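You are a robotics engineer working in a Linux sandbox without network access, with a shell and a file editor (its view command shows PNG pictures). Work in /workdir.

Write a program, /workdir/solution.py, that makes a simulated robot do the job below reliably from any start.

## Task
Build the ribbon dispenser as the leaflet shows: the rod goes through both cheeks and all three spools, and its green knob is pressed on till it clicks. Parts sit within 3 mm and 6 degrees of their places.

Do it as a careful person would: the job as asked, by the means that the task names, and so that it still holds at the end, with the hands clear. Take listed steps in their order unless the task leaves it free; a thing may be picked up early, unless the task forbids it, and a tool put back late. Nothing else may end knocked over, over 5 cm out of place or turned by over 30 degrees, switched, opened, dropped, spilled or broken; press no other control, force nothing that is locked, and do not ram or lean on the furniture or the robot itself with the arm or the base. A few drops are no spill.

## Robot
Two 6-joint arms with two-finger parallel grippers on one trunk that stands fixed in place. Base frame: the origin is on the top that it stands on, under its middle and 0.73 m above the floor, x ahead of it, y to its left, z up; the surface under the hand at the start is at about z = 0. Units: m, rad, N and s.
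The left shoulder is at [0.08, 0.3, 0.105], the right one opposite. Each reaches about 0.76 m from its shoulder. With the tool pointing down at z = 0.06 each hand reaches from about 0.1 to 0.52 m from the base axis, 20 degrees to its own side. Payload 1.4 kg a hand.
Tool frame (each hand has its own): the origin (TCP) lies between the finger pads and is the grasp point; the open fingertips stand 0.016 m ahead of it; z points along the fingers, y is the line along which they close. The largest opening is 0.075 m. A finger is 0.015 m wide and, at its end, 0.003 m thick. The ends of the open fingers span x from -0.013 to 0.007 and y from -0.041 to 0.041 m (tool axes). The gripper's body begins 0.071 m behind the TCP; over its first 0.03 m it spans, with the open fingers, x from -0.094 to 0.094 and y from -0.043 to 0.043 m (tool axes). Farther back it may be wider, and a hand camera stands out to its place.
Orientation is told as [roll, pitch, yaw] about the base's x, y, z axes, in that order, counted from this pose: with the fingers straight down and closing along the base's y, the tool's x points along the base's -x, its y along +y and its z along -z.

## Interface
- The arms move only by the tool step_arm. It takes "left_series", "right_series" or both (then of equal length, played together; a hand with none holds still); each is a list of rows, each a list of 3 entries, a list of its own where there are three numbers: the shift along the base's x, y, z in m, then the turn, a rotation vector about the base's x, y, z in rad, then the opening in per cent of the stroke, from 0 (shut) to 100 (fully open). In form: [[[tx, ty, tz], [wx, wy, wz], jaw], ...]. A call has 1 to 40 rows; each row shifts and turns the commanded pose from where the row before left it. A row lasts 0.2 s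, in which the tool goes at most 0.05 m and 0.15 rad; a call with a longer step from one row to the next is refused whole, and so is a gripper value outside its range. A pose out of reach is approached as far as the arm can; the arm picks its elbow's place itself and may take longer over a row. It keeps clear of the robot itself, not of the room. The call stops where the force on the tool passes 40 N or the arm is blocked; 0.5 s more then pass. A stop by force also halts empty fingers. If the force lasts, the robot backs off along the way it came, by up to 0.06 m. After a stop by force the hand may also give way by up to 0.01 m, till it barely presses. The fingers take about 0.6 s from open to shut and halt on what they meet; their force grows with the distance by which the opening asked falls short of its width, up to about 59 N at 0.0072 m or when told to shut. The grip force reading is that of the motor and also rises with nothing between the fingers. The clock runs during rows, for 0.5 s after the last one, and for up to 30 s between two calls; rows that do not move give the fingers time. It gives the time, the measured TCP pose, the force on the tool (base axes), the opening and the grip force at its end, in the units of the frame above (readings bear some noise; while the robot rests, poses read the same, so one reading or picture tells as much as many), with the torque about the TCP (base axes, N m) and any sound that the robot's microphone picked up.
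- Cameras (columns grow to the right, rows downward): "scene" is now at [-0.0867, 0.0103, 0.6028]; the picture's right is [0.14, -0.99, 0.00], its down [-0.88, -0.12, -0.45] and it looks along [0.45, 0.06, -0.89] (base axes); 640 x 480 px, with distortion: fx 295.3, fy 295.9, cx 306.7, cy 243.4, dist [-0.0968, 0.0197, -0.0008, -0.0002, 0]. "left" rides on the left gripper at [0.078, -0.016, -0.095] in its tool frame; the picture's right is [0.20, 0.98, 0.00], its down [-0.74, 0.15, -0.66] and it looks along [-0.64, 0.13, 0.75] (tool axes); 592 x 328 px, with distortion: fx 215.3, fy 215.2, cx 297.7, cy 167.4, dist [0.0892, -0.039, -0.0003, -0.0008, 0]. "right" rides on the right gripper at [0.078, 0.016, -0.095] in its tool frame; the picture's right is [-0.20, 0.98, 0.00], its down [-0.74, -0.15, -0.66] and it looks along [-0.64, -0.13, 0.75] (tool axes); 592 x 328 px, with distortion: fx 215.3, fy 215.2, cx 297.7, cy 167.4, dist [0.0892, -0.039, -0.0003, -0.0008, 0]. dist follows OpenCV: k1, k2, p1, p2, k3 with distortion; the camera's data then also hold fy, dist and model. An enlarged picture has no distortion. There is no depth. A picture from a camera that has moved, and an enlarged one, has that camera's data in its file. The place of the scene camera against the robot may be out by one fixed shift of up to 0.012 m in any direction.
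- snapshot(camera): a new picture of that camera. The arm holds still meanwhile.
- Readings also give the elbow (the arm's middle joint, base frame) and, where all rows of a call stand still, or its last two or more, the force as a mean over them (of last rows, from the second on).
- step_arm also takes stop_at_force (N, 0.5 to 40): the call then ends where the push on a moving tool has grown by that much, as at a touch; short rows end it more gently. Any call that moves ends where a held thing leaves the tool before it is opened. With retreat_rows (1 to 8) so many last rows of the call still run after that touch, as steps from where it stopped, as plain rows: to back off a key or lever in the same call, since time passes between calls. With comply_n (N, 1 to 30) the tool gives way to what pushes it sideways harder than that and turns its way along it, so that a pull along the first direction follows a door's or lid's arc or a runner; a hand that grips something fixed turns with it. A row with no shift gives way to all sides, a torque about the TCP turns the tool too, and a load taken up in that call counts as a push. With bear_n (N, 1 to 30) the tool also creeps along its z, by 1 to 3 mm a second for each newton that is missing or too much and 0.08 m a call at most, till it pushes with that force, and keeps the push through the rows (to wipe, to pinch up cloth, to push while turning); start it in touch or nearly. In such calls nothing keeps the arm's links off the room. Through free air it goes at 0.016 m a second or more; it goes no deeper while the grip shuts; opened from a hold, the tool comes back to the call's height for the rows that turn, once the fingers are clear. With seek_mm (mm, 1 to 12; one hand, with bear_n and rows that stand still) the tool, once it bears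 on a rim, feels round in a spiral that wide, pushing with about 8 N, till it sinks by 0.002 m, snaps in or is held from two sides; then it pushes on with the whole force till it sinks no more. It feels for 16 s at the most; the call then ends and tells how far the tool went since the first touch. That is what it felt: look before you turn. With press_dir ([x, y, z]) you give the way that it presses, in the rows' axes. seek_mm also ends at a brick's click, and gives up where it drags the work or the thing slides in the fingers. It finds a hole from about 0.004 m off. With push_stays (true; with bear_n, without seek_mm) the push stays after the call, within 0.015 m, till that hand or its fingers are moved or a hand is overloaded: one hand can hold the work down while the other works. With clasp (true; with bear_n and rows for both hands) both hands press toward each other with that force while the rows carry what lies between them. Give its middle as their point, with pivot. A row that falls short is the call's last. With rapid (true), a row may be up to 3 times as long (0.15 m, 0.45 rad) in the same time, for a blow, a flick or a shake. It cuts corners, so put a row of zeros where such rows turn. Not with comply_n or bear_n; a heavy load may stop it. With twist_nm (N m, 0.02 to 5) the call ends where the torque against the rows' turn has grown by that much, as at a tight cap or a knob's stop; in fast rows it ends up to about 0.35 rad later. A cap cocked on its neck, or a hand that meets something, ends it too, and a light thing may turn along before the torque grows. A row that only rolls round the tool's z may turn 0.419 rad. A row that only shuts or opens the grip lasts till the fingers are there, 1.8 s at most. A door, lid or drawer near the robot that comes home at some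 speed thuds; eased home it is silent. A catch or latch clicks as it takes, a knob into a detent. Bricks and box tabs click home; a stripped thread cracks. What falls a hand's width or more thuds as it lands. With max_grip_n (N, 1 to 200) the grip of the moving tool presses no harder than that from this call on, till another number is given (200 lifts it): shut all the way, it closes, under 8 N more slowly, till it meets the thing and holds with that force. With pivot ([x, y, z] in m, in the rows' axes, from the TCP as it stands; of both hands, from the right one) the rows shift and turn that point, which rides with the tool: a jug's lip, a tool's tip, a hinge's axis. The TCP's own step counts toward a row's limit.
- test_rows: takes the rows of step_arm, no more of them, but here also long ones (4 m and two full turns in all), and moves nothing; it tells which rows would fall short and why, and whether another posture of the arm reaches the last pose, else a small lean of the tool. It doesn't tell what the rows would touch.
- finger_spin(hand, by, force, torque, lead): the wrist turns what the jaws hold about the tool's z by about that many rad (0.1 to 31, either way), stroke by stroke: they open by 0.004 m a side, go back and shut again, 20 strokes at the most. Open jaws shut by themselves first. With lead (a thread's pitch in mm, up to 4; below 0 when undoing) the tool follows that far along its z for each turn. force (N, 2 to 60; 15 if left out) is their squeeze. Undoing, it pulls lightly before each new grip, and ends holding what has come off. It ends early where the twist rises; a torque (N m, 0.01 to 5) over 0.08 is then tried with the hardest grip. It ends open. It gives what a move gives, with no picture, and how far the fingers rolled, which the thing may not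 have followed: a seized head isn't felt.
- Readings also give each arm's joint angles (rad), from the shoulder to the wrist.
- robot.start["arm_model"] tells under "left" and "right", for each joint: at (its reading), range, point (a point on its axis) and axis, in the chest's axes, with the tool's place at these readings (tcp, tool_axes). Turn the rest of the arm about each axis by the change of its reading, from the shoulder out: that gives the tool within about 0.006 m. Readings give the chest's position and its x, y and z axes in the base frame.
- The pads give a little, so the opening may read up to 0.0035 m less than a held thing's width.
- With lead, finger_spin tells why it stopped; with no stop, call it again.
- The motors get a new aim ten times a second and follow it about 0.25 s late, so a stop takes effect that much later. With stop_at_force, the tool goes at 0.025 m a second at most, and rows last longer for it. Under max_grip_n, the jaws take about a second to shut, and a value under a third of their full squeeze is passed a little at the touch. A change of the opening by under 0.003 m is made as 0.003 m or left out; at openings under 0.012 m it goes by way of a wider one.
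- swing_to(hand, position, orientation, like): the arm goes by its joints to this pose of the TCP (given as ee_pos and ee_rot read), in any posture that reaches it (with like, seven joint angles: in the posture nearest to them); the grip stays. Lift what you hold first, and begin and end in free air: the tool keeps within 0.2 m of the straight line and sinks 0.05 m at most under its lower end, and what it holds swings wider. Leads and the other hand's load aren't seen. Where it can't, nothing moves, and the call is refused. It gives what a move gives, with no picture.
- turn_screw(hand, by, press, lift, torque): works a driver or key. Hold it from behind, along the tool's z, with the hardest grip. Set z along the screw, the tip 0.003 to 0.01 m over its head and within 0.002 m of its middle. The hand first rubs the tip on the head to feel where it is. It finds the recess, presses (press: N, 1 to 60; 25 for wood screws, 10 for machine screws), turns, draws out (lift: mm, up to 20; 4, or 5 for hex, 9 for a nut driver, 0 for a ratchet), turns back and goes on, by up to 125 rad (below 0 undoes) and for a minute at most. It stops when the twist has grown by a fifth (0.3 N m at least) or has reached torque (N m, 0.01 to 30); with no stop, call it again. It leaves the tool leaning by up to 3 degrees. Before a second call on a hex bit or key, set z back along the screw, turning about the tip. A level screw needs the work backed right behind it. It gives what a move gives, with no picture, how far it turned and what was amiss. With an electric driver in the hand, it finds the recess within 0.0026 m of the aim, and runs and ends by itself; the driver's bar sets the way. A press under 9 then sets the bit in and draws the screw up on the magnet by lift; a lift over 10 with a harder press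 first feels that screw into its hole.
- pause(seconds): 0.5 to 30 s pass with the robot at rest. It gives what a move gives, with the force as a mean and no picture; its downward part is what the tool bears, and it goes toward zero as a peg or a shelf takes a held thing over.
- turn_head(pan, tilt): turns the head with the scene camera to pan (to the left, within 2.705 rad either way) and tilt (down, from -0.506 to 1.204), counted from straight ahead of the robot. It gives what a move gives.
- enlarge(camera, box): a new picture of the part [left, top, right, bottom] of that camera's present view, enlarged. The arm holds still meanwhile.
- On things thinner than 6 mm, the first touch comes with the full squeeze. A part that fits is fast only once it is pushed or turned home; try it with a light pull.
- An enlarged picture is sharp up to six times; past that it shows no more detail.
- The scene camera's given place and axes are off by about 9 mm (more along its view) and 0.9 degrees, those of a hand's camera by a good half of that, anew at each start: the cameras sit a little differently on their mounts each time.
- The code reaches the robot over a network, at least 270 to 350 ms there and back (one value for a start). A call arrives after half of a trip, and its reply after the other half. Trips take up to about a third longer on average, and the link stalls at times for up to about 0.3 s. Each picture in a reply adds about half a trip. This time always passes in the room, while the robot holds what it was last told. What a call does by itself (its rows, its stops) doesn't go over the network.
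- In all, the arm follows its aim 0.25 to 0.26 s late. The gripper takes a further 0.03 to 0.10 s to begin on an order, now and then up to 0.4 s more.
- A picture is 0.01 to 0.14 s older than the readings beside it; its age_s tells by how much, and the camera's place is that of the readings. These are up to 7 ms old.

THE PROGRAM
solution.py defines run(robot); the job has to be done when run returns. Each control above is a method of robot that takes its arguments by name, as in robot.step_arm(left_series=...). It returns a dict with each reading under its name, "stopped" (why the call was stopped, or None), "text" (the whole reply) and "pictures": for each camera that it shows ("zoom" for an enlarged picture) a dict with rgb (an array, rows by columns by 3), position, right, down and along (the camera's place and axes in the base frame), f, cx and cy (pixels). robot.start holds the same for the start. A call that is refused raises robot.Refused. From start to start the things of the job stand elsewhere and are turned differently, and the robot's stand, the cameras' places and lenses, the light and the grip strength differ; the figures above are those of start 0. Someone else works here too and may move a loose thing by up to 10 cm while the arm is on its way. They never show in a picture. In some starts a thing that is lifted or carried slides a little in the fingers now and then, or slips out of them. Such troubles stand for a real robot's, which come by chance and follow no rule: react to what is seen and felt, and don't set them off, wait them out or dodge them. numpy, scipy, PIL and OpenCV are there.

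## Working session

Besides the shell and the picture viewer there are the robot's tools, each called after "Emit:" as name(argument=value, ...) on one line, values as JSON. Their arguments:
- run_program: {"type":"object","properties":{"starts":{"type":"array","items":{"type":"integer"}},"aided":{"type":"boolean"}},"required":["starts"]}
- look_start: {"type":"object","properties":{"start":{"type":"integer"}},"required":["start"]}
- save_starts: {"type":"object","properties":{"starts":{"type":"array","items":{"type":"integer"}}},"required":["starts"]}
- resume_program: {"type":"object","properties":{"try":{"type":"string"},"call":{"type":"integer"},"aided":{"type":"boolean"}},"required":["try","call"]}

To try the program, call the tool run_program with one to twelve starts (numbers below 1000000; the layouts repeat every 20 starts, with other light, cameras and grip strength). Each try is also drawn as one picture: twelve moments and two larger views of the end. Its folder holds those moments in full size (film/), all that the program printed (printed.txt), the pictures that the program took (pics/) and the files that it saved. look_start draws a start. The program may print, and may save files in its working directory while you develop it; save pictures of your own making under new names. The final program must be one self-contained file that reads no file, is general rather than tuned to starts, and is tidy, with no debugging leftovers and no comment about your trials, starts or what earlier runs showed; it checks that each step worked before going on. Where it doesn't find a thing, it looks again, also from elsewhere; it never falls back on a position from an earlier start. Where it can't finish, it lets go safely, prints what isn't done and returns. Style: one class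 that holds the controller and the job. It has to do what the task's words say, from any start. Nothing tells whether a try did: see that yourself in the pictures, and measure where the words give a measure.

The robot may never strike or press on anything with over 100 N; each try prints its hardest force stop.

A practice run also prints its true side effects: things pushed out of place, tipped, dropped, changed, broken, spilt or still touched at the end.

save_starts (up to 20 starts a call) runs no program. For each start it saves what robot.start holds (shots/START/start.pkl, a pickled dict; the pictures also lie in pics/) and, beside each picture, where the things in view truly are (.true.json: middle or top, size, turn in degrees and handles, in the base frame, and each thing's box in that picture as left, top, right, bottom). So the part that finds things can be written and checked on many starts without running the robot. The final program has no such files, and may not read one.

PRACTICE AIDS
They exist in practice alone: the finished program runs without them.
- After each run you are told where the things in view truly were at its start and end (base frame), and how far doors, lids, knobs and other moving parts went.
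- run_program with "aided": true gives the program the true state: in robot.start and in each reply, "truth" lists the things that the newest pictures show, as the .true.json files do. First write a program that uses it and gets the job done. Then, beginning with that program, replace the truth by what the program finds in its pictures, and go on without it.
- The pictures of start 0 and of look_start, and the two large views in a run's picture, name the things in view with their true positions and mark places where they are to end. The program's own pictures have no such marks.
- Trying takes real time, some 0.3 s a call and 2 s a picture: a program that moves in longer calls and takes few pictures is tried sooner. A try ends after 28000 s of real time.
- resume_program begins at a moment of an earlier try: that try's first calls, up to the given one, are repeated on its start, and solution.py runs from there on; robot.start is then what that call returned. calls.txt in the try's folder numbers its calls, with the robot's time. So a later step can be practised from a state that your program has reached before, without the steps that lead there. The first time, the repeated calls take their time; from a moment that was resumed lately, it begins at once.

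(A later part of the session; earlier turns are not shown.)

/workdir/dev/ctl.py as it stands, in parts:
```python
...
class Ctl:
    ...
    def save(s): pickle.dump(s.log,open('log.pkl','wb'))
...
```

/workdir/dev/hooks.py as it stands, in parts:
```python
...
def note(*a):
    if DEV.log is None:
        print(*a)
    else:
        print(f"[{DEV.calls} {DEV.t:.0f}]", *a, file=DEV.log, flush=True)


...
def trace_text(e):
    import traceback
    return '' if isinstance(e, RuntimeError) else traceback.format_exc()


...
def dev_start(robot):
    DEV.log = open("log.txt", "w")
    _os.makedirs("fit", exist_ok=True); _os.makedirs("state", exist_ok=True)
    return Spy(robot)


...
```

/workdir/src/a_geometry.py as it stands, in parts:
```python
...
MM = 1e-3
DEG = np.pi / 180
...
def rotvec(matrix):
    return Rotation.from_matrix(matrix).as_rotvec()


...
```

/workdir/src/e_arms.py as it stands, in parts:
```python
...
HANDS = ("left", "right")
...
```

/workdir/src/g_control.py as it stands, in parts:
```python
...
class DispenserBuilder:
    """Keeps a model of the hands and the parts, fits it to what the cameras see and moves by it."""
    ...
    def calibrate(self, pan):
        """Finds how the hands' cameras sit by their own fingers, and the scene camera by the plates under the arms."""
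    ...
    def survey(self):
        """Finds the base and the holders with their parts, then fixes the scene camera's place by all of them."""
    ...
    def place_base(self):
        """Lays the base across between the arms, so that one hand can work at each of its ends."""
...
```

```bash
cd /workdir && cat runs/046_start244/pics/021_zoom.json; ls runs/046_start250/pics | head -70 | tr '\n' ' '; free -g; nproc; dmesg 2>/dev/null | tail -5
```

```text
{"position": [-0.0684, 0.0001, 0.6204], "right": [0.0008, -1.0, 0.0], "down": [-0.7776, -0.0006, -0.6287], "along": [0.6287, 0.0005, -0.7776], "f": 1778.8, "cx": 306.4, "cy": -117.3, "age_s": 0.023}000_left.json 000_left.png 000_right.json 000_right.png 000_scene.json 000_scene.png 003_scene.json 003_scene.png 004_zoom.json 004_zoom.png 005_zoom.json 005_zoom.png 006_zoom.json 006_zoom.png 007_zoom.json 007_zoom.png 008_scene.json 008_scene.png 009_zoom.json 009_zoom.png 010_scene.json 010_scene.png 011_zoom.json 011_zoom.png 012_scene.json 012_scene.png 013_zoom.json 013_zoom.png 014_scene.json 014_scene.png 015_zoom.json 015_zoom.png 016_scene.json 016_scene.png 021_zoom.json 021_zoom.png 022_zoom.json 022_zoom.png 025_zoom.json 025_zoom.png 040_zoom.json 040_zoom.png 041_zoom.json 041_zoom.png 042_zoom.json 042_zoom.png 044_zoom.json 044_zoom.png 045_scene.json 045_scene.png 050_zoom.json 050_zoom.png 051_zoom.json 051_zoom.png 054_zoom.json 054_zoom.png 070_zoom.json 070_zoom.png 071_zoom.json 071_zoom.png 072_zoom.json 072_zoom.png 073_zoom.json 073_zoom.png 075_scene.json 075_scene.png 080_zoom.json 080_zoom.png 081_zoom.json 081_zoom.png                total        used        free      shared  buff/cache   available
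Mem:               3           0           2           0           1           3
Swap:              0           0           0
2
```

```bash
cd /workdir && sed -n 1,64p src/g_control.py; sed -n 149,305p src/g_control.py
```

```text
# ---------------------------------------------------------------- the robot at work

SETBACKS = (RuntimeError, ValueError, IndexError, cv2.error)     # a step failed, or a picture gave nothing to fit


class DispenserBuilder:
    """Keeps a model of the hands and the parts, fits it to what the cameras see and moves by it."""

    def __init__(self, robot):
        self.robot, self.reading = robot, robot.start
        self.shapes, self.things = all_shapes(), {}
        self.grips = {name: grips(name) for name in ("base", *PLACES)}
        self.hands, self.cameras, self.lost, self.barred = {}, {}, {}, {}
        self.overview, self.clutter, self.rack_drawn, self.clicked = None, None, False, False
        for name in HANDS:
            hand = self.hands[name] = body(name + " hand", None, None, self.read_pose(name), UNSIGHTED)
            hand.arm = arm_model(robot.start["arm_model"][name], robot.start["chest position"])
            hand.links = body(name + " arm", None, None, frame(), slack(0, 0))
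            hand.side, hand.errors, hand.sighted = np.sign(hand.local[1, 3]), np.zeros(9), frame()
            hand.command, hand.opening, hand.sag, hand.push = hand.local, STROKE, np.zeros(6), np.zeros(3)
            hand.load = hand.grip = hand.source = hand.roll = None
        for name, picture in robot.start["pictures"].items():
            camera = self.cameras[name] = body(name, None, self.hands.get(name), camera_pose(picture), slack(0, 0))
            camera.picture, camera.table = picture, table_colour(picture["rgb"])
        shoulders = [hand.arm.points[0] for hand in self.hands.values()]
        self.stand = body("stand", stand_shape(shoulders), None, frame(), slack(0, 0))
        self.columns = np.array([np.zeros(3), *shoulders]) * [1, 1, 0]
        self.follow_readings()

    # ------------------------------------------------------------ readings and motion

    def read_pose(self, hand):
        axes = Rotation.from_euler("xyz", self.reading[hand + "_ee_rot"]).as_matrix() @ DOWN
        return frame(self.reading[hand + "_ee_pos"], axes)

    def angles(self, hand):
        return np.array(self.reading[hand + "_joint angles"])[JOINTS]

    def gap(self, hand):
        return self.reading[hand + "_finger_gap"]

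    def error_effect(self, hand, angles):
        """How offsets of the six joints and of the arm's foot move the tool away from its reading."""
        return np.c_[forward(self.hands[hand].arm, angles[None])[1][0], np.eye(6, 3)]

    def follow_readings(self):
        for name, hand in self.hands.items():
            error = self.error_effect(name, self.angles(name)) @ hand.errors
            hand.local = hand.expected = nudge(self.read_pose(name), error)
            travel = np.linalg.norm(twist_to(hand.sighted, hand.local) * np.repeat([3, 0.6], 3))
            hand.slack = UNSIGHTED * min(0.35 + travel, 1)
            hand.shape = hand_shape(self.gap(name), self.cameras[name].local)
            hand.links.shape = arm_shape(hand.arm, self.angles(name))

    def learn_errors(self, name):
        """Puts what a fit has shown of a hand's true pose down to the errors of its arm."""
        hand, effect = self.hands[name], self.error_effect(name, self.angles(name))
        spread = effect * np.r_[[1.0 * DEG] * 6, [2 * MM] * 3] ** 2
        hand.errors = hand.errors + spread.T @ np.linalg.solve(spread @ effect.T, twist_to(hand.expected, hand.local))
        note("   hand", name, show(twist_to(hand.expected, hand.local)), "error", show(twist_to(self.read_pose(name), hand.local)), self.angles(name).tolist(), "%.1f" % (hand.slack[0] / MM))
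        hand.expected = hand.sighted = hand.local

    def watch(self, hand):
        """Brings a free hand to where its camera looks along the base from that hand's end."""
        gripper, middle = self.hands[hand], where(self.things["base"])[:3, 3]
        busy = np.clip((self.hands[other_hand(hand)].local[1, 3] - middle[1]) * gripper.side, 0, 0.08)
        spot = np.array([max(middle[0], 0.27), middle[1] + (0.21 + busy) * gripper.side, 0.115])
        goal = frame(spot, tool_axes(heading(middle - spot) / DEG, 25))
        gripper.opening = STROKE
        if distance(gripper.local, goal) > 0.03:
            self.go(hand, self.route(hand, goal), 0.04)

    # ------------------------------------------------------------ looking

    def scene(self):
        robot = [part for hand in self.hands.values() for part in (hand, hand.links)]
        return [*self.things.values(), *robot, self.stand]

    def view(self, camera, points=None, margin=0.015):
        """A new picture, enlarged round the points if there are any."""
        if points is None:
            picture = self.robot.snapshot(camera=camera)["pictures"][camera]
        else:
            box = zoom_box(self.cameras[camera], points, margin)
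            picture = self.robot.enlarge(camera=camera, box=box)["pictures"]["zoom"]
        return make_view(picture, self.cameras[camera])

    def calibrate(self, pan):
        """Finds how the hands' cameras sit by their own fingers, and the scene camera by the plates under the arms."""
        scene_camera = self.cameras["scene"]
        self.robot.turn_head(pan=pan, tilt=float(88 * DEG - np.arctan(235 / scene_camera.picture["f"])))
        self.park(*HANDS)
        picture = self.robot.snapshot(camera="scene")["pictures"]["scene"]
        scene_camera.table = table_colour(picture["rgb"])
        attach(scene_camera, None, camera_pose(picture), slack(10, 0.6))
        views = [make_view(picture, scene_camera)]
        search(views, [self.stand], [self.stand], scene_camera, slack(12, 0.5), (5, 3, 2))
        refine(views, [self.stand], [self.stand], (10, 6, 4))
        ends = self.stand.shape.edges[:, :3]
        self.stand.views = [self.view("scene", ends[side * ends[:, 1] > 0], 0.03) for side in (1, -1)]
        refine(self.stand.views, [self.stand], [self.stand], (20, 10, 5, 3))
        for name, hand in self.hands.items():
            camera = self.cameras[name]
            camera.slack = slack(4, 0.3)
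            views = [self.view(name, apply(hand.local, [[0, -0.05, 0], [0, 0.05, 0]]), 0.025)]
            search(views, [hand], [hand], camera, camera.slack)
            refine(views, [hand], [hand])
            attach(camera, hand, where(camera), slack(0, 0))

    def family(self, root):
        return [thing for thing in self.things.values() if rides_on(thing, root)]

    def apart_from(self, name):
        """What a thing, or the hand that takes it, could run into."""
        return [thing for thing in self.things.values() if not rides_on(thing, self.things[name])] + [self.stand]

    def fit_board(self, board, guess, turns, view):
        """Fits a board, with what it bears, from a guess turned in each way; tells how much the best fit shows."""
        family, fits = self.family(board), []
        for turn in [*turns, turns[0]]:
            for thing in family:
                thing.local = thing.expected
            board.local = guess @ frame(axes=rot(Z * turn * DEG))
            search([view], family, self.scene(), board, SHIFTED)
            board.expected = board.local
            refine([view], family, self.scene(), free=family)
            fits.append((np.mean([thing.seen for thing in family]), [thing.local for thing in family]))
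            if fits[-1][0] == max(fit[0] for fit in fits):
                guess = board.local @ frame(axes=rot(-Z * turn * DEG))
        share, places = max(fits, key=lambda fit: fit[0])
        for thing, place in zip(family, places):
            thing.local = place
        board.expected = board.local
        note("try", board.name, np.array([f[0] for f in fits]), versus(board))
        return share

    def find_board(self, board, camera):
        """Looks for a board on the whole table; gives the enlarged view in which it fits best, if any does."""
        others = [where(other) for other in self.things.values() if other.name in BOARDS and other is not board]
        fits, family = [(0.45, None, [])], self.family(board)
        for guess in board_guesses(self.view(camera), board.name) + [board.local] * (self.overview is not None):
            if max(fit[0] for fit in fits) < 0.6 and all(distance(guess, other) > 0.05 for other in others):
                board.local = guess
                view = self.view(camera, np.vstack([corners(thing) for thing in family]), 0.025)
                share = self.fit_board(board, guess, (0, 90 if board.name == "rack" else 180), view)
                fits.append((share, view, remember(family)))
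        _, view, found = max(fits, key=lambda fit: fit[0])
        restore(found)
        return view

    def survey(self):
        """Finds the base and the holders with their parts, then fixes the scene camera's place by all of them."""
        self.things, views = {}, list(self.stand.views)
        for name in BOARDS:
            board = self.things[name] = body(name, self.shapes[name], None, frame(), ON_TABLE)
            for part, (holder, place, play) in WAITING.items():
                if holder == name:
                    self.things[part] = body(part, self.shapes[part], board, frame(np.array(place) * MM), play)
            views.append(self.find_board(board, "scene"))
            if views[-1] is None:
                raise RuntimeError(f"the {name} is not in sight")
        refine(views, [self.stand, *self.things.values()], self.scene(), (5, 4, 3, 2.5))
        note(fit_report(views[2:], list(self.things.values()), self.scene()))
        for thing in [self.cameras["scene"], *(self.things[name] for name in BOARDS)]:
            thing.expected = thing.local
        self.cameras["scene"].slack, self.overview = slack(0, 0), self.view("scene")
        self.clutter = clutter_heights(self.overview, self.scene())

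    def lock_part(self, views, part):
        """Fits one part: a held one may have slid down, a loose one may lie nearer to the scene camera or farther."""
        places, pose = [], where(part)
        if part.parent is None:
            sight = unit(pose[:3, 3] - where(self.cameras["scene"])[:3, 3])
            places = [frame(sight * depth * MM) @ pose for depth in (-8, 8, -16, 16, -24, 24, -32)]
        elif any(part.parent is hand for hand in self.hands.values()):
            places = [raised(pose, -drop * MM) for drop in range(3, 22, 3)]
        lock_on(views, [part], self.scene(), part, [width * part.slack for width in (1, 2.5, 1, 2.5, 4)], places)
        part.expected = part.local

    def look(self, cameras, root, *parts):
        """Fits a thing with all that it bears, these parts and the hands whose cameras are used to new pictures."""
        roots, scene = [root] + [part for part in parts if part.parent is None], self.scene()
        standing = [thing for each in roots for thing in self.family(each)]
        things = standing + [part for part in parts if not any(rides_on(part, each) for each in roots)]
        views = [self.view(camera, np.vstack([corners(thing) for thing in things])) for camera in cameras]
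        for view in views:
            hand, before = view.camera.parent, remember([*self.hands.values(), *standing])
            if hand is None:
                for each in roots:
                    lock_on([view], self.family(each), scene, each, [3 * each.slack] * 2)
            else:
                lock_on([view], standing, scene, hand, [hand.slack / 2, hand.slack] * 3)
            view.share = share_seen(*standing)
            if view.share < 0.42:
                note("BLIND", fit_report([view], standing, scene))
                restore(before)
        least = 0.55 if min(view.share for view in views) < 0.42 else 0
        views = [view for view in views if view.share > least]
        hands = [view.camera.name for view in views if view.camera.name in HANDS]
        if len(cameras) - len(views) > bool(hands):
            self.follow_readings()
            raise RuntimeError(f"the {root.name} is not where it was")
        for part in parts:
            self.lock_part(views, part)
        refine(views, things, scene, (4, 3, 2.5), things + [self.hands[hand] for hand in hands])
        note(fit_report(views, things, scene))
        for hand in hands:
            self.learn_errors(hand)
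        if root.name in BOARDS:
            root.local = level(root.local)
        root.expected = root.local
        for part in parts:
            if share_seen(part) < 0.35:
                if part.parent is not None and all(hand.load is not part for hand in self.hands.values()):
                    self.lose(part)
                raise RuntimeError(f"the {part.name} is not where it was")

    def lose(self, part):
        """Takes a part out of the model till it is found again."""
```

```bash
cd /workdir && sed -n 455,648p src/g_control.py; sed -n 1005,1100p src/g_control.py
```

```text
            if not any(self.meets_body(carry.hand, pose @ carry.grip.pose) for pose in (carry.start, carry.goal)):
                return carry
        return None

    def holds(self, hand):
        gripper, force = self.hands[hand], self.reading[hand + "_grasp_force"]
        return gripper.load is not None and self.gap(hand) > 0.4 * gripper.grip.width and force > 5

    def go(self, hand, path, pace=0.03, **options):
        """Moves a hand and makes sure that it got there with its load."""
        arrived = self.move({hand: path}, pace, **options)
        if self.hands[hand].load is not None and not self.holds(hand):
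            raise RuntimeError(f"the {self.hands[hand].load.name} has left the hand")
        if not arrived or path and distance(self.hands[hand].local, path[-1]) > 0.02:
            raise RuntimeError(f"the {hand} hand did not get to its place")

    def settle(self, hand, pose, shake=0.014):
        """Brings a hand to rest and learns how far from its command it hangs."""
        self.go(hand, [pose], 0.006, shake=shake)
        sag = np.clip(twist_to(self.hands[hand].command, self.read_pose(hand)), -MOST_SAG, MOST_SAG)
        self.hands[hand].sag += (0.6 if shake else 0.45) * (sag - self.hands[hand].sag)
        note("   sag", show(self.hands[hand].sag), "miss", show(twist_to(pose, self.hands[hand].local)))

    def set_fingers(self, hand, opening, **options):
        self.hands[hand].opening = opening
        self.move({hand: []}, **options)

    def grasp(self, name, carry):
        """Shuts the fingers on a part, which they centre and square between them."""
        thing, hand, grip = self.things[name], self.hands[carry.hand], carry.grip
        self.set_fingers(carry.hand, 0, max_grip_n=200 if name in ("rod", "knob") else 40)
        if abs(self.gap(carry.hand) - grip.width + MM) > 4 * MM:
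            raise RuntimeError(f"the fingers missed the {name}")
        hand.load, hand.grip, hand.source = thing, grip, (thing.parent, thing.local @ carry.turn)
        held = inverse(hand.local) @ where(thing) @ carry.turn
        held = frame(axes=turn_between((held @ grip.pose)[:3, 1], Y)) @ held
        held[1, 3] -= (held @ grip.pose)[1, 3]
        closing = np.abs(grip.pose[:3, 1]) > 0.5
        turn = np.where(closing, 2 if name == "knob" else 5, grip.play) * [name in (*CHEEKS, "base"), 1, 1]
        attach(thing, hand, hand.local @ held, slack(np.where(closing, 0.5, 3), turn))

    def sight_loose(self, hand, part):
        """Fits a loose part and the hand above it; where that hand's camera disagrees, it finds the part anew."""
        board = min((self.things[name] for name in BOARDS), key=lambda other: distance(other.local, part.local))
        try:
            self.look(["scene", hand], *[board] * (distance(board.local, part.local) < 0.16), part)
            share = share_seen(part, camera=hand)
        except RuntimeError:
            share = 0.0
        if share < 0.5:
            before, view = remember([part]), self.view(hand, corners(part), 0.04)
            quality = fit_loose(view, None, part, self.scene(), part.local[:3, 3])[0]
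            note("ANEW", share, quality, fit_report([view], [part], self.scene()))
            if quality > max(share, 0.45):
                lay(part)
            elif share > 0.3:
                restore(before)
            else:
                self.lose(part)
                raise RuntimeError(f"the {part.name} is not where it seemed to be")

    def pick(self, name, carry):
        """Takes hold of a part. A grip counts as less easy each time it is tried, so that others get their turn.

        The knob's block is wider than the knob, so the fingers narrow above it before they come down."""
        thing, hand, grip = self.things[name], self.hands[carry.hand], carry.grip
        loose, narrow = thing.parent is None and name in PLACES, thing.parent is not None and name == "knob"

        def aim(lift):
            return backed(where(thing) @ carry.turn @ grip.pose, lift)

        def height():
            return twist_to(aim(0), hand.local)[2]

        hand.opening, grip.cost, above = STROKE, grip.cost + (1.2 if loose else 0.4), 6.5 * MM * narrow
        self.go(carry.hand, self.route(carry.hand, aim(HOVER + 0.015)), 0.04)
        self.settle(carry.hand, aim(HOVER + 0.015))
        if loose:
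            self.sight_loose(carry.hand, thing)
            if self.easiest(carry.hand, name, [where(thing) @ carry.turn], grip, carry.opening, -5 * MM)[1] is None:
                raise RuntimeError(f"the {name} lies otherwise than it seemed")
        else:
            self.look(["scene", carry.hand], *reversed(lineage(thing)))
        hand.opening = carry.opening
        self.go(carry.hand, [aim(HOVER), aim(above)], 0.006)
        if narrow:
            self.settle(carry.hand, aim(above), 0.009)
        self.look([carry.hand], lineage(thing)[-1])
        self.go(carry.hand, [aim(above)], 0.006, shake=0.009)
        if narrow:
            self.set_fingers(carry.hand, grip.width + 3 * MM)
            self.go(carry.hand, [aim(0)], 0.002, shake=0.004)
        while not narrow and above > -6 * MM and height() > 1.5 * MM:
            above -= height()
            self.go(carry.hand, [aim(max(above, -8 * MM))], 0.002)
        if height() > 2 * MM:
            self.go(carry.hand, [aim(height() - 1.5 * MM)], 0.002, shake=0.006)
        note("   grasp", name, show(twist_to(aim(0), hand.local)), above / MM)
        self.grasp(name, carry)

    def tool_for(self, hand, pose):
        """The tool's pose that brings its load to this pose."""
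        return pose @ inverse(self.hands[hand].load.local)

    def release(self, *hands):
        """Eases the hands off their loads, opens them a little and draws them up."""
        self.move({hand: [self.hands[hand].local] for hand in hands}, 0.004)
        for hand in hands:
            self.hands[hand].opening, self.hands[hand].load = min(self.gap(hand) + 0.008, STROKE), None
        self.move({hand: [] for hand in hands})
        self.move({hand: [backed(self.hands[hand].local, HOVER + 0.01)] for hand in hands}, 0.012)

    # ------------------------------------------------------------ the job

    def draw_rack_out(self):
        """Where a cheek stands too near the robot's body to be taken, draws the rack a little away by the other one."""
        rack, cheeks = self.things["rack"], [self.things[name] for name in CHEEKS]

        def room(cheek, shift=0):
            return (np.linalg.norm((self.columns - where(cheek)[:3, 3] - shift)[:, :2], axis=1) - BARRED_ZONES).min()

        if self.rack_drawn or any(cheek.parent is not rack for cheek in cheeks) or min(map(room, cheeks)) > 0:
            return
        outline = apply(raised(rack.local, 0.003), rack.shape.edges[:, :3] * [1.1, 1.1, 1])
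        shifts = [length * rot(Z * yaw * DEG) @ X for length in (0.02, 0.034) for yaw in range(0, 360, 10)]
        shift = max(shifts, key=lambda step: min(room(cheek, step) for cheek in cheeks) +
                    10 * min(clearance(outline + step, self.apart_from("rack")), 0))
        handle = max(cheeks, key=room)
        carry = self.best_carry(handle.name, self.takes(handle.name, where(handle), HANDS, True), where(handle))
        note("RACK", [room(cheek) for cheek in cheeks], shift, [room(cheek, shift) for cheek in cheeks], carry and carry.hand)
        if carry:
            hand = self.hands[carry.hand]
            self.pick(handle.name, carry)
            attach(handle, rack, rack.local @ hand.source[1], IN_SLOT)
            rack.local = rack.expected = frame(shift) @ rack.local
            hand.load, self.rack_drawn = None, True
            self.go(carry.hand, [frame(shift + MM * Z) @ hand.local], 0.004)
            self.release(carry.hand)
            self.take_stock()

    def obstacles(self, names):
        """Boxes round the head's pole and round those of these things that stand on the table beside the base."""
        found = [(np.zeros(2), 0.0, np.array([0.045, 0.045]), 0.3)]
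        for root in [self.things[name] for name in names if self.things[name].parent is None and name != "base"]:
            yaw = heading(root.local[:3, 0])
            points = np.vstack([corners(thing) for thing in self.family(root)]) @ rot(Z * yaw)
            low, high = points.min(0), points.max(0)
            found.append(((rot(Z * yaw) @ (low + high))[:2] / 2, yaw, (high - low)[:2] / 2, high[2]))
        return found

    def base_move(self, start, end, obstacles):
        """The hand, grip and way that bring the base to its work place, or as near it as one grip can."""
        carries, short = [], wrap(end[2] - start[2])
        for turn in (short, short - np.sign(short) * 2 * np.pi):
            way, tops = base_way(start, np.r_[end[:2], start[2] + turn], obstacles)
            lift = np.clip(tops[tops < 0.2].max(initial=0) + 0.012, 0.03, 0.085)
            poses = [frame((x, y, lift), rot(Z * yaw)) for x, y, yaw in [start, *way]]
            for take in self.takes("base", self.things["base"].local, HANDS, True):
                tools = np.array(poses) @ take.grip.pose
                margin = np.minimum.accumulate(solve_arm(self.hands[take.hand].arm, tools)[1])
                stops = np.flatnonzero((margin[1:] > 0.1) & ((tops == 0) | (np.arange(len(way)) == len(way) - 1)))
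                for last in stops[-1:]:
                    rest = np.abs(way[last] - way[-1]) @ [10, 10, 1]
                    take.cost = 0.2 * take.cost + 10 * (rest > 1e-6) + rest + 0.3 * abs(turn) + 20 * lift - \
                        min(margin[last + 1], 0.4)
                    take.poses = poses[:last + 2]
                    carries.append(take)
        for carry in sorted(carries, key=lambda carry: carry.cost):
            if not self.meets_body(carry.hand, carry.start @ carry.grip.pose):
                return carry
        raise RuntimeError("the base is out of reach")

    def place_base(self):
        """Lays the base across between the arms, so that one hand can work at each of its ends."""
        base = self.things["base"]
        leeway = np.array([0.015, 0.015, 8 * DEG]) * (2 if len(self.family(base)) > 1 else 1)
        for _ in range(4):
            obstacles = self.obstacles(self.things)
            start, end = np.r_[base.local[:2, 3], heading(base.local[:3, 0])], work_place(obstacles)
            if any((np.abs(wrap(place - start)) < leeway).all() for place in (end, work_place(self.obstacles(BOARDS)))):
                return
            carry = self.base_move(start, end, obstacles)
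            note("base", start, end, carry.hand, carry.cost, carry.poses[-1][:3, 3])
            self.park(other_hand(carry.hand))
            self.pick("base", carry)
            down = raised(carry.poses[-1], -carry.poses[-1][2, 3])
            path = [carry.poses[0], *carry.poses[:0:-2][::-1]]
            self.go(carry.hand, [self.tool_for(carry.hand, pose) for pose in path], 0.018)
            self.go(carry.hand, [self.tool_for(carry.hand, raised(down, -2 * MM))], 0.006)
            attach(base, None, down, ON_TABLE)
            self.release(carry.hand)
            self.take_stock()
        raise RuntimeError("the base could not be brought between the arms")

    def put_back(self, hand, by_sight):
        """Returns the hand's load to where it was taken, by sight or by touch alone; a rod that is well in stays in."""
        load, (holder, place), base = self.hands[hand].load, self.hands[hand].source, self.things["base"]
        if load.name == "rod":
            for tip in (42, 63, 85):
                if by_sight and holder is not base and self.rod_entered() and 15 < self.rod_tip()[0] < tip:
                    self.slide_rod(tip, cameras=("scene", hand))
            if self.rod_entered():
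                attach(load, base, where(load), IN_HOLES)
                return self.release(hand)
        if load.name == "knob" and np.linalg.norm(self.in_base("knob")[:3, 3] - (PLACES["knob"], 0, AXIS)) < 0.025:
            self.go(hand, [frame(-0.025 * where(base)[:3, 0]) @ self.hands[hand].local], 0.002)
        if not by_sight:
            self.set_down(hand, None, where(holder) @ place)
        elif holder is not None and (load.name in CHEEKS or holder is base):
            self.insert(hand, holder, place, ("scene", hand))
        else:
            self.set_down(hand, holder, place)

    def lower_load(self, hand):
        """Lowers the hand's load straight down, till it or the hand meets what is below."""
        gripper, load = self.hands[hand], self.hands[hand].load
        points = np.vstack([apply(where(load), load.shape.edges[:, :3]), apply(gripper.local, self.bulk(hand, STROKE))])
        below = self.apart_from(load.name)
        depth = next(depth for depth in np.arange(0, 1, 2 * MM) if clearance(points - depth * Z, below) < 0)
        self.move({hand: [raised(gripper.local, -depth)]}, 0.005)

    def let_go(self):
        """Frees both hands after a setback, the empty one first; what has got away from them is marked as lost."""
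        for name in sorted(reversed(HANDS), key=self.holds):
            hand = self.hands[name]
            hand.sag, hand.push, hand.sighted = np.zeros(6), np.zeros(3), frame()
            for by_sight in (True, False):
                try:
                    if self.holds(name) and hand.load.name in PLACES:
                        self.go(name, [hand.local], 0.004)
                        self.put_back(name, by_sight)
                except (*SETBACKS, self.robot.Refused) as setback:
                    note("TROUBLE in put_back:", setback)
                    print(f"While putting back: {setback}.")
            if self.holds(name):
                self.lower_load(name)
            if hand.load is not None and hand.load.name in PLACES:
                self.lose(hand.load)
            elif hand.load is not None:
                attach(hand.load, None, level(where(hand.load)), ON_TABLE)
            self.release(name)
            self.park(name)
            hand.errors = np.zeros(9)
        self.follow_readings()

    def work(self):
        """Takes stock and adds the next part, till none is missing; after a setback it first frees the hands."""
        setbacks = []
        for _ in range(MOST_STEPS):
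            try:
                if self.overview is None:
                    self.calibrate((0.0, 0.12, -0.12)[len(setbacks) % 3])
                    self.survey()
                else:
                    self.take_stock()
                if not self.missing():
                    misfits = self.misfits()
                    print(f"Not seen to sit right: {', '.join(misfits)}." if misfits else "The dispenser is built.")
                    return
                self.add_part(self.missing()[0])
            except (*SETBACKS, self.robot.Refused) as setback:
                note("TROUBLE", repr(setback), trace_text(setback))
                checkpoint(self, "trouble")
                print(f"Setback: {setback}.")
                self.let_go()
                setbacks.append(str(setback))
                if len(setbacks) == MOST_SETBACKS or setbacks[-MOST_REPEATS:] == setbacks[-1:] * MOST_REPEATS:
                    break
        self.park(*HANDS)
        print(f"Not done: {', '.join(self.missing()) or 'the last check'}.")


def run(robot):
    DispenserBuilder(robot).work()
```

```bash
cd /workdir && python3 - <<'E'
from PIL import Image
import glob
fs=['runs/046_start250/pics/%03d_zoom.png'%i for i in (6,7,9,21,22,25,50,51,54)]+['runs/046_start244/pics/%03d_zoom.png'%i for i in (6,9,21)]
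W=420;H=315
im=Image.new('RGB',(W*3,H*4))
for k,f in enumerate(fs):
    a=Image.open(f); a.thumbnail((W,H)); im.paste(a,((k%3)*W,(k//3)*H))
im.save('my/a.png')
E
ls runs/046_start250/film; cat dev/r_a.py; sed -n 120,200p dev/hooks.py
```

```text
00_0s.png
01_15s.png
02_55s.png
03_103s.png
04_141s.png
05_203s.png
06_260s.png
07_356s.png
08_451s.png
09_543s.png
10_621s.png
11_675s.png
MOST_SETBACKS = 6


def run(robot):
    dev_work(DispenserBuilder(dev_start(robot)))
    job = DispenserBuilder.__new__(DispenserBuilder)
    if not hasattr(DEV, "shapes"):
        DEV.shapes = all_shapes()
    job.shapes, job.robot = dict(DEV.shapes), robot
    u = _pickle.Unpickler(open(path, "rb")); u.persistent_load = job.shapes.get
    job.__dict__.update(u.load())
    return job


def checkpoint(job, tag):
    if DEV.log is not None:
        dump_state(job, f"state/{DEV.calls:03d}.pkl")
    note("CHECKPOINT", tag)


_look = DispenserBuilder.look


def _logged_look(self, *a, **k):
    if DEV.log is not None:
        dump_state(self, f"state/look{DEV.calls + 1:03d}.pkl", (a, k))
    return _look(self, *a, **k)


DispenserBuilder.look = _logged_look


def dev_start(robot):
    DEV.log = open("log.txt", "w")
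    _os.makedirs("fit", exist_ok=True); _os.makedirs("state", exist_ok=True)
    return Spy(robot)


def resumed(robot, run, call):
    import glob
    DEV.calls = call
    return load_state(glob.glob(f"/workdir/runs/{run}*")[0] + f"/state/{call:03d}.pkl", dev_start(robot))


def drop_once(job, names, seed=0):
    """Opens the fingers in the first long carry of each of these parts."""
    left, rng = list(names), np.random.default_rng(seed + int(job.robot.start["left_ee_pos"][0] * 1e4) + int(job.robot.start["pictures"]["scene"]["f"] * 10))

    def drop(k):
        for h in HANDS:
            rows, load = k.get(h + "_series"), job.hands[h].load
            if rows and load is not None and load.name in left:
                way = np.linalg.norm(np.cumsum([r[0][:2] for r in rows], 0), axis=1)
                if way[-1] > 0.05:
                    i = int(np.argmax(way > min(rng.choice([0.002, 0.015, 0.04, rng.uniform(0, way[-1])]), way[-1] - 0.005)))
                    left.remove(load.name)
                    note("DROP", load.name, i)
                    k[h + "_series"] = rows[:i] + [[r[0], r[1], 100.0] for r in rows[i:i + 2]] + [[[0, 0, 0], [0, 0, 0], j] for j in (100.0, 0.0)]
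                    return True
    DEV.drop = drop


def dev_work(job):
    try:
        job.work()
    except Exception as e:
        note("TROUBLE CRASH", repr(e), trace_text(e))
        print("CRASH", repr(e))
```

View /workdir/my/a.png

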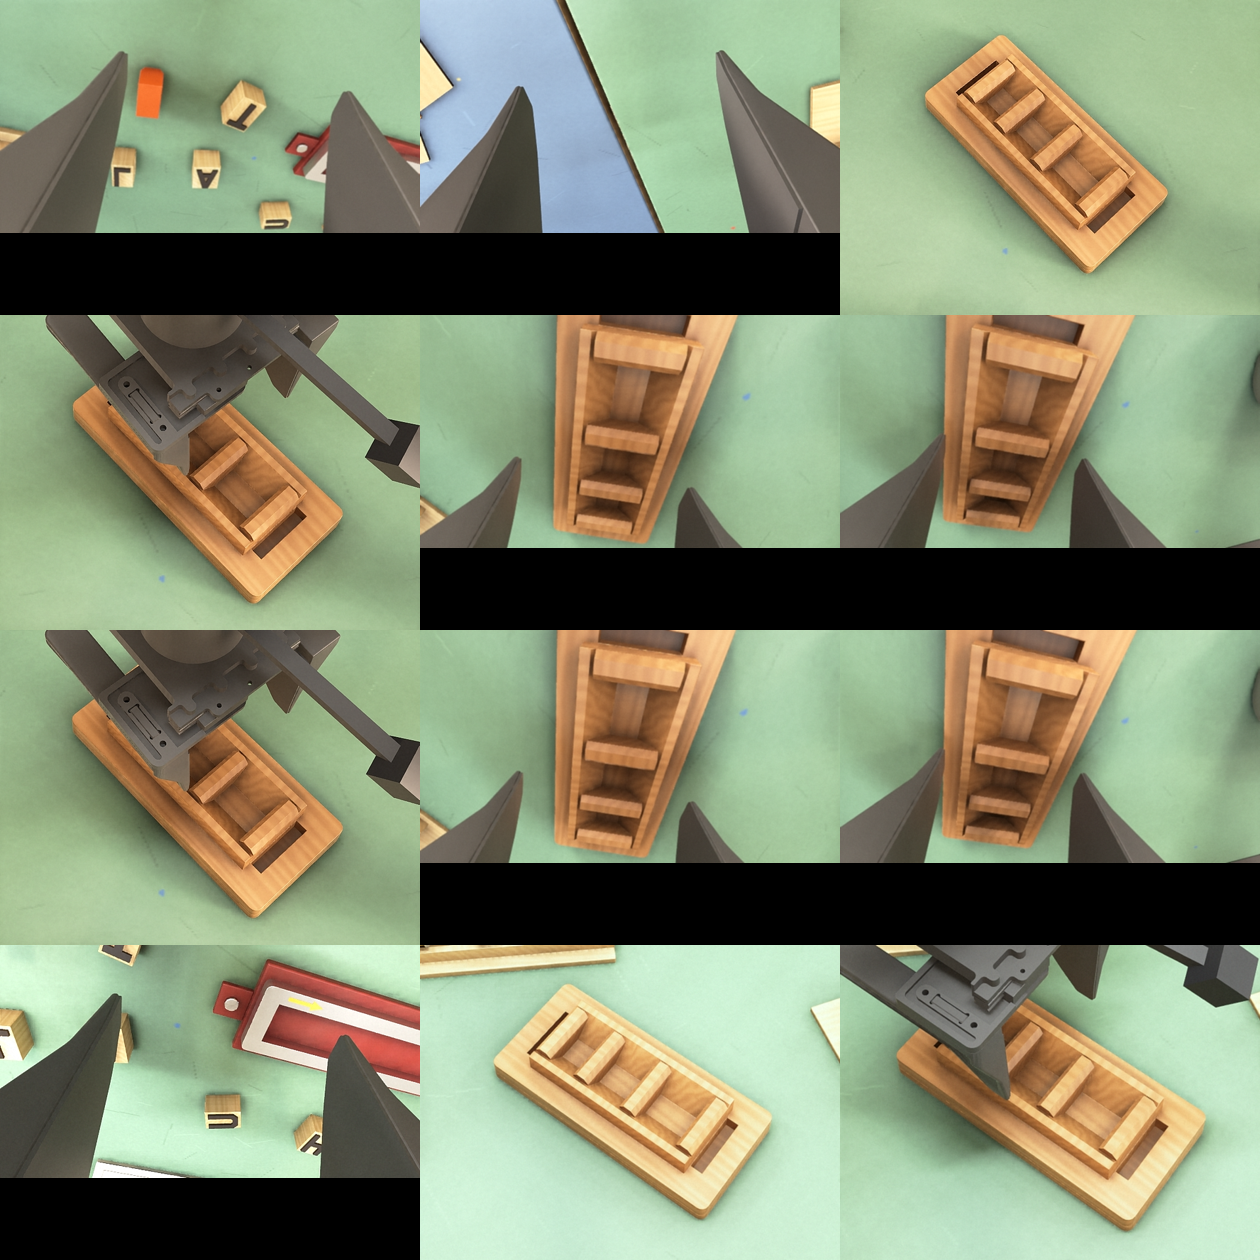

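```bash
cd /workdir && cat > dev/r_short.py <<'E'
MOST_SETBACKS = 2
MOST_STEPS = 2


def run(robot):
    job = DispenserBuilder(dev_start(robot))
    try:
        job.calibrate(0.0)
        for h in HANDS:
            note("CAM", h, job.cameras[h].local[:3, 3] / MM, rotvec(job.cameras[h].local[:3, :3]) / DEG, job.hands[h].seen)
        job.survey()
        job.place_base()
        print("placed")
    except Exception as e:
        note("TROUBLE", repr(e), trace_text(e))
        print(repr(e))
E
python3 dev/build.py dev/r_short.py
```

```text
2354 lines
```

Emit:
run_program(starts=[244,250], aided=true)

```text
start 244: the program ran to its end; ended at 35 s after 25 calls; force stops 0; side effects: rb base is still touched; picture: runs/047_start244/film.png
truly, at the start (base frame, m): dispenser base middle [0.257, -0.007, 0.018], turned 53.0 degrees; red ribbon spool middle [0.4, 0.036, 0.036], turned 96.0 degrees; yellow ribbon spool middle [0.388, 0.151, 0.036], turned 96.0 degrees; blue ribbon spool middle [0.394, 0.095, 0.036], turned 96.0 degrees; dispenser cheek middle [0.222, 0.176, 0.037], turned 6.0 degrees; dispenser cheek middle [0.273, 0.181, 0.037], turned 6.0 degrees; dispenser rod middle [0.344, -0.237, 0.023], turned -66.0 degrees; end knob middle [0.273, -0.185, 0.022], turned 117.0 degrees; letter l type block middle [0.338, 0.296, 0.012], turned -74.0 degrees; letter a type block middle [0.313, 0.364, 0.012], turned -70.0 degrees; rod rest middle [0.319, -0.242, 0.012], turned -70.0 degrees; lock wedge middle [0.248, 0.289, 0.011], turned -76.0 degrees; letter t type block middle [0.233, 0.358, 0.012], turned -95.0 degrees; letter u type block middle [0.355, 0.467, 0.012], turned -156.0 degrees; slotted rack middle [0.248, 0.179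, 0.008], turned -84.0 degrees; spool rest middle [0.394, 0.091, 0.009], turned -84.0 degrees
truly, at the end (base frame, m): dispenser base middle [0.256, -0.006, 0.018], turned 53.0 degrees; red ribbon spool middle [0.4, 0.036, 0.036], turned 96.0 degrees; yellow ribbon spool middle [0.388, 0.151, 0.036], turned 96.0 degrees; blue ribbon spool middle [0.394, 0.095, 0.036], turned 96.0 degrees; dispenser cheek middle [0.222, 0.176, 0.037], turned 6.0 degrees; dispenser cheek middle [0.273, 0.181, 0.037], turned 6.0 degrees; dispenser rod middle [0.344, -0.237, 0.023], turned -66.0 degrees; end knob middle [0.273, -0.185, 0.022], turned 117.0 degrees; spool rest middle [0.394, 0.091, 0.009], turned -84.0 degrees; slotted rack middle [0.248, 0.179, 0.008], turned -84.0 degrees; rod rest middle [0.319, -0.242, 0.012], turned -70.0 degrees; lock wedge middle [0.248, 0.289, 0.011], turned -76.0 degrees; letter l type block middle [0.338, 0.296, 0.012], turned -74.0 degrees; dispenser leaflet middle [0.595, -0.151, 0.133], turned -89.0 degrees; letter t type block middle [0.233, 0.358, 0.012], turned -95.0 degrees; letter a type block middle [0.313, 0.364, 0.012], turned -70.0 degrees
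RuntimeError('the fingers missed the base')

start 250: the program ran to its end; ended at 34 s after 25 calls; force stops 0; side effects: rb base is still touched; picture: runs/047_start250/film.png
truly, at the start (base frame, m): dispenser base middle [0.185, -0.059, 0.018], turned 41.0 degrees; red ribbon spool middle [0.402, 0.218, 0.036], turned 86.0 degrees; yellow ribbon spool middle [0.411, 0.334, 0.036], turned 86.0 degrees; blue ribbon spool middle [0.407, 0.278, 0.036], turned 86.0 degrees; dispenser cheek middle [0.253, 0.166, 0.037], turned -33.0 degrees; dispenser cheek middle [0.296, 0.137, 0.037], turned -33.0 degrees; dispenser rod middle [0.419, -0.204, 0.023], turned -93.0 degrees; end knob middle [0.379, -0.126, 0.022], turned 90.0 degrees; spool rest middle [0.406, 0.274, 0.009], turned -94.0 degrees; letter l type block middle [0.39, 0.392, 0.012], turned -84.0 degrees; rod rest middle [0.395, -0.198, 0.012], turned -97.0 degrees; lock wedge middle [0.3, 0.401, 0.011], turned -86.0 degrees; letter a type block middle [0.377, 0.464, 0.012], turned -80.0 degrees; slotted rack middle [0.275, 0.151, 0.008], turned -123.0 degrees; letter t type block middle [0.297, 0.472, 0.012], turned -105.0 degrees; letter u type block middle [0.436, 0.559, 0.012], turned -166.0 degrees
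truly, at the end (base frame, m): dispenser base middle [0.184, -0.059, 0.018], turned 41.0 degrees; red ribbon spool middle [0.402, 0.218, 0.036], turned 86.0 degrees; yellow ribbon spool middle [0.411, 0.334, 0.036], turned 86.0 degrees; blue ribbon spool middle [0.407, 0.278, 0.036], turned 86.0 degrees; dispenser cheek middle [0.253, 0.166, 0.037], turned -33.0 degrees; dispenser cheek middle [0.296, 0.137, 0.037], turned -33.0 degrees; dispenser rod middle [0.419, -0.204, 0.023], turned -93.0 degrees; end knob middle [0.379, -0.126, 0.022], turned 90.0 degrees; slotted rack middle [0.275, 0.151, 0.008], turned -123.0 degrees; rod rest middle [0.395, -0.198, 0.012], turned -97.0 degrees; dispenser leaflet middle [0.587, -0.079, 0.133], turned -92.0 degrees; spool rest middle [0.406, 0.274, 0.009], turned -94.0 degrees
RuntimeError('the fingers missed the base')
```

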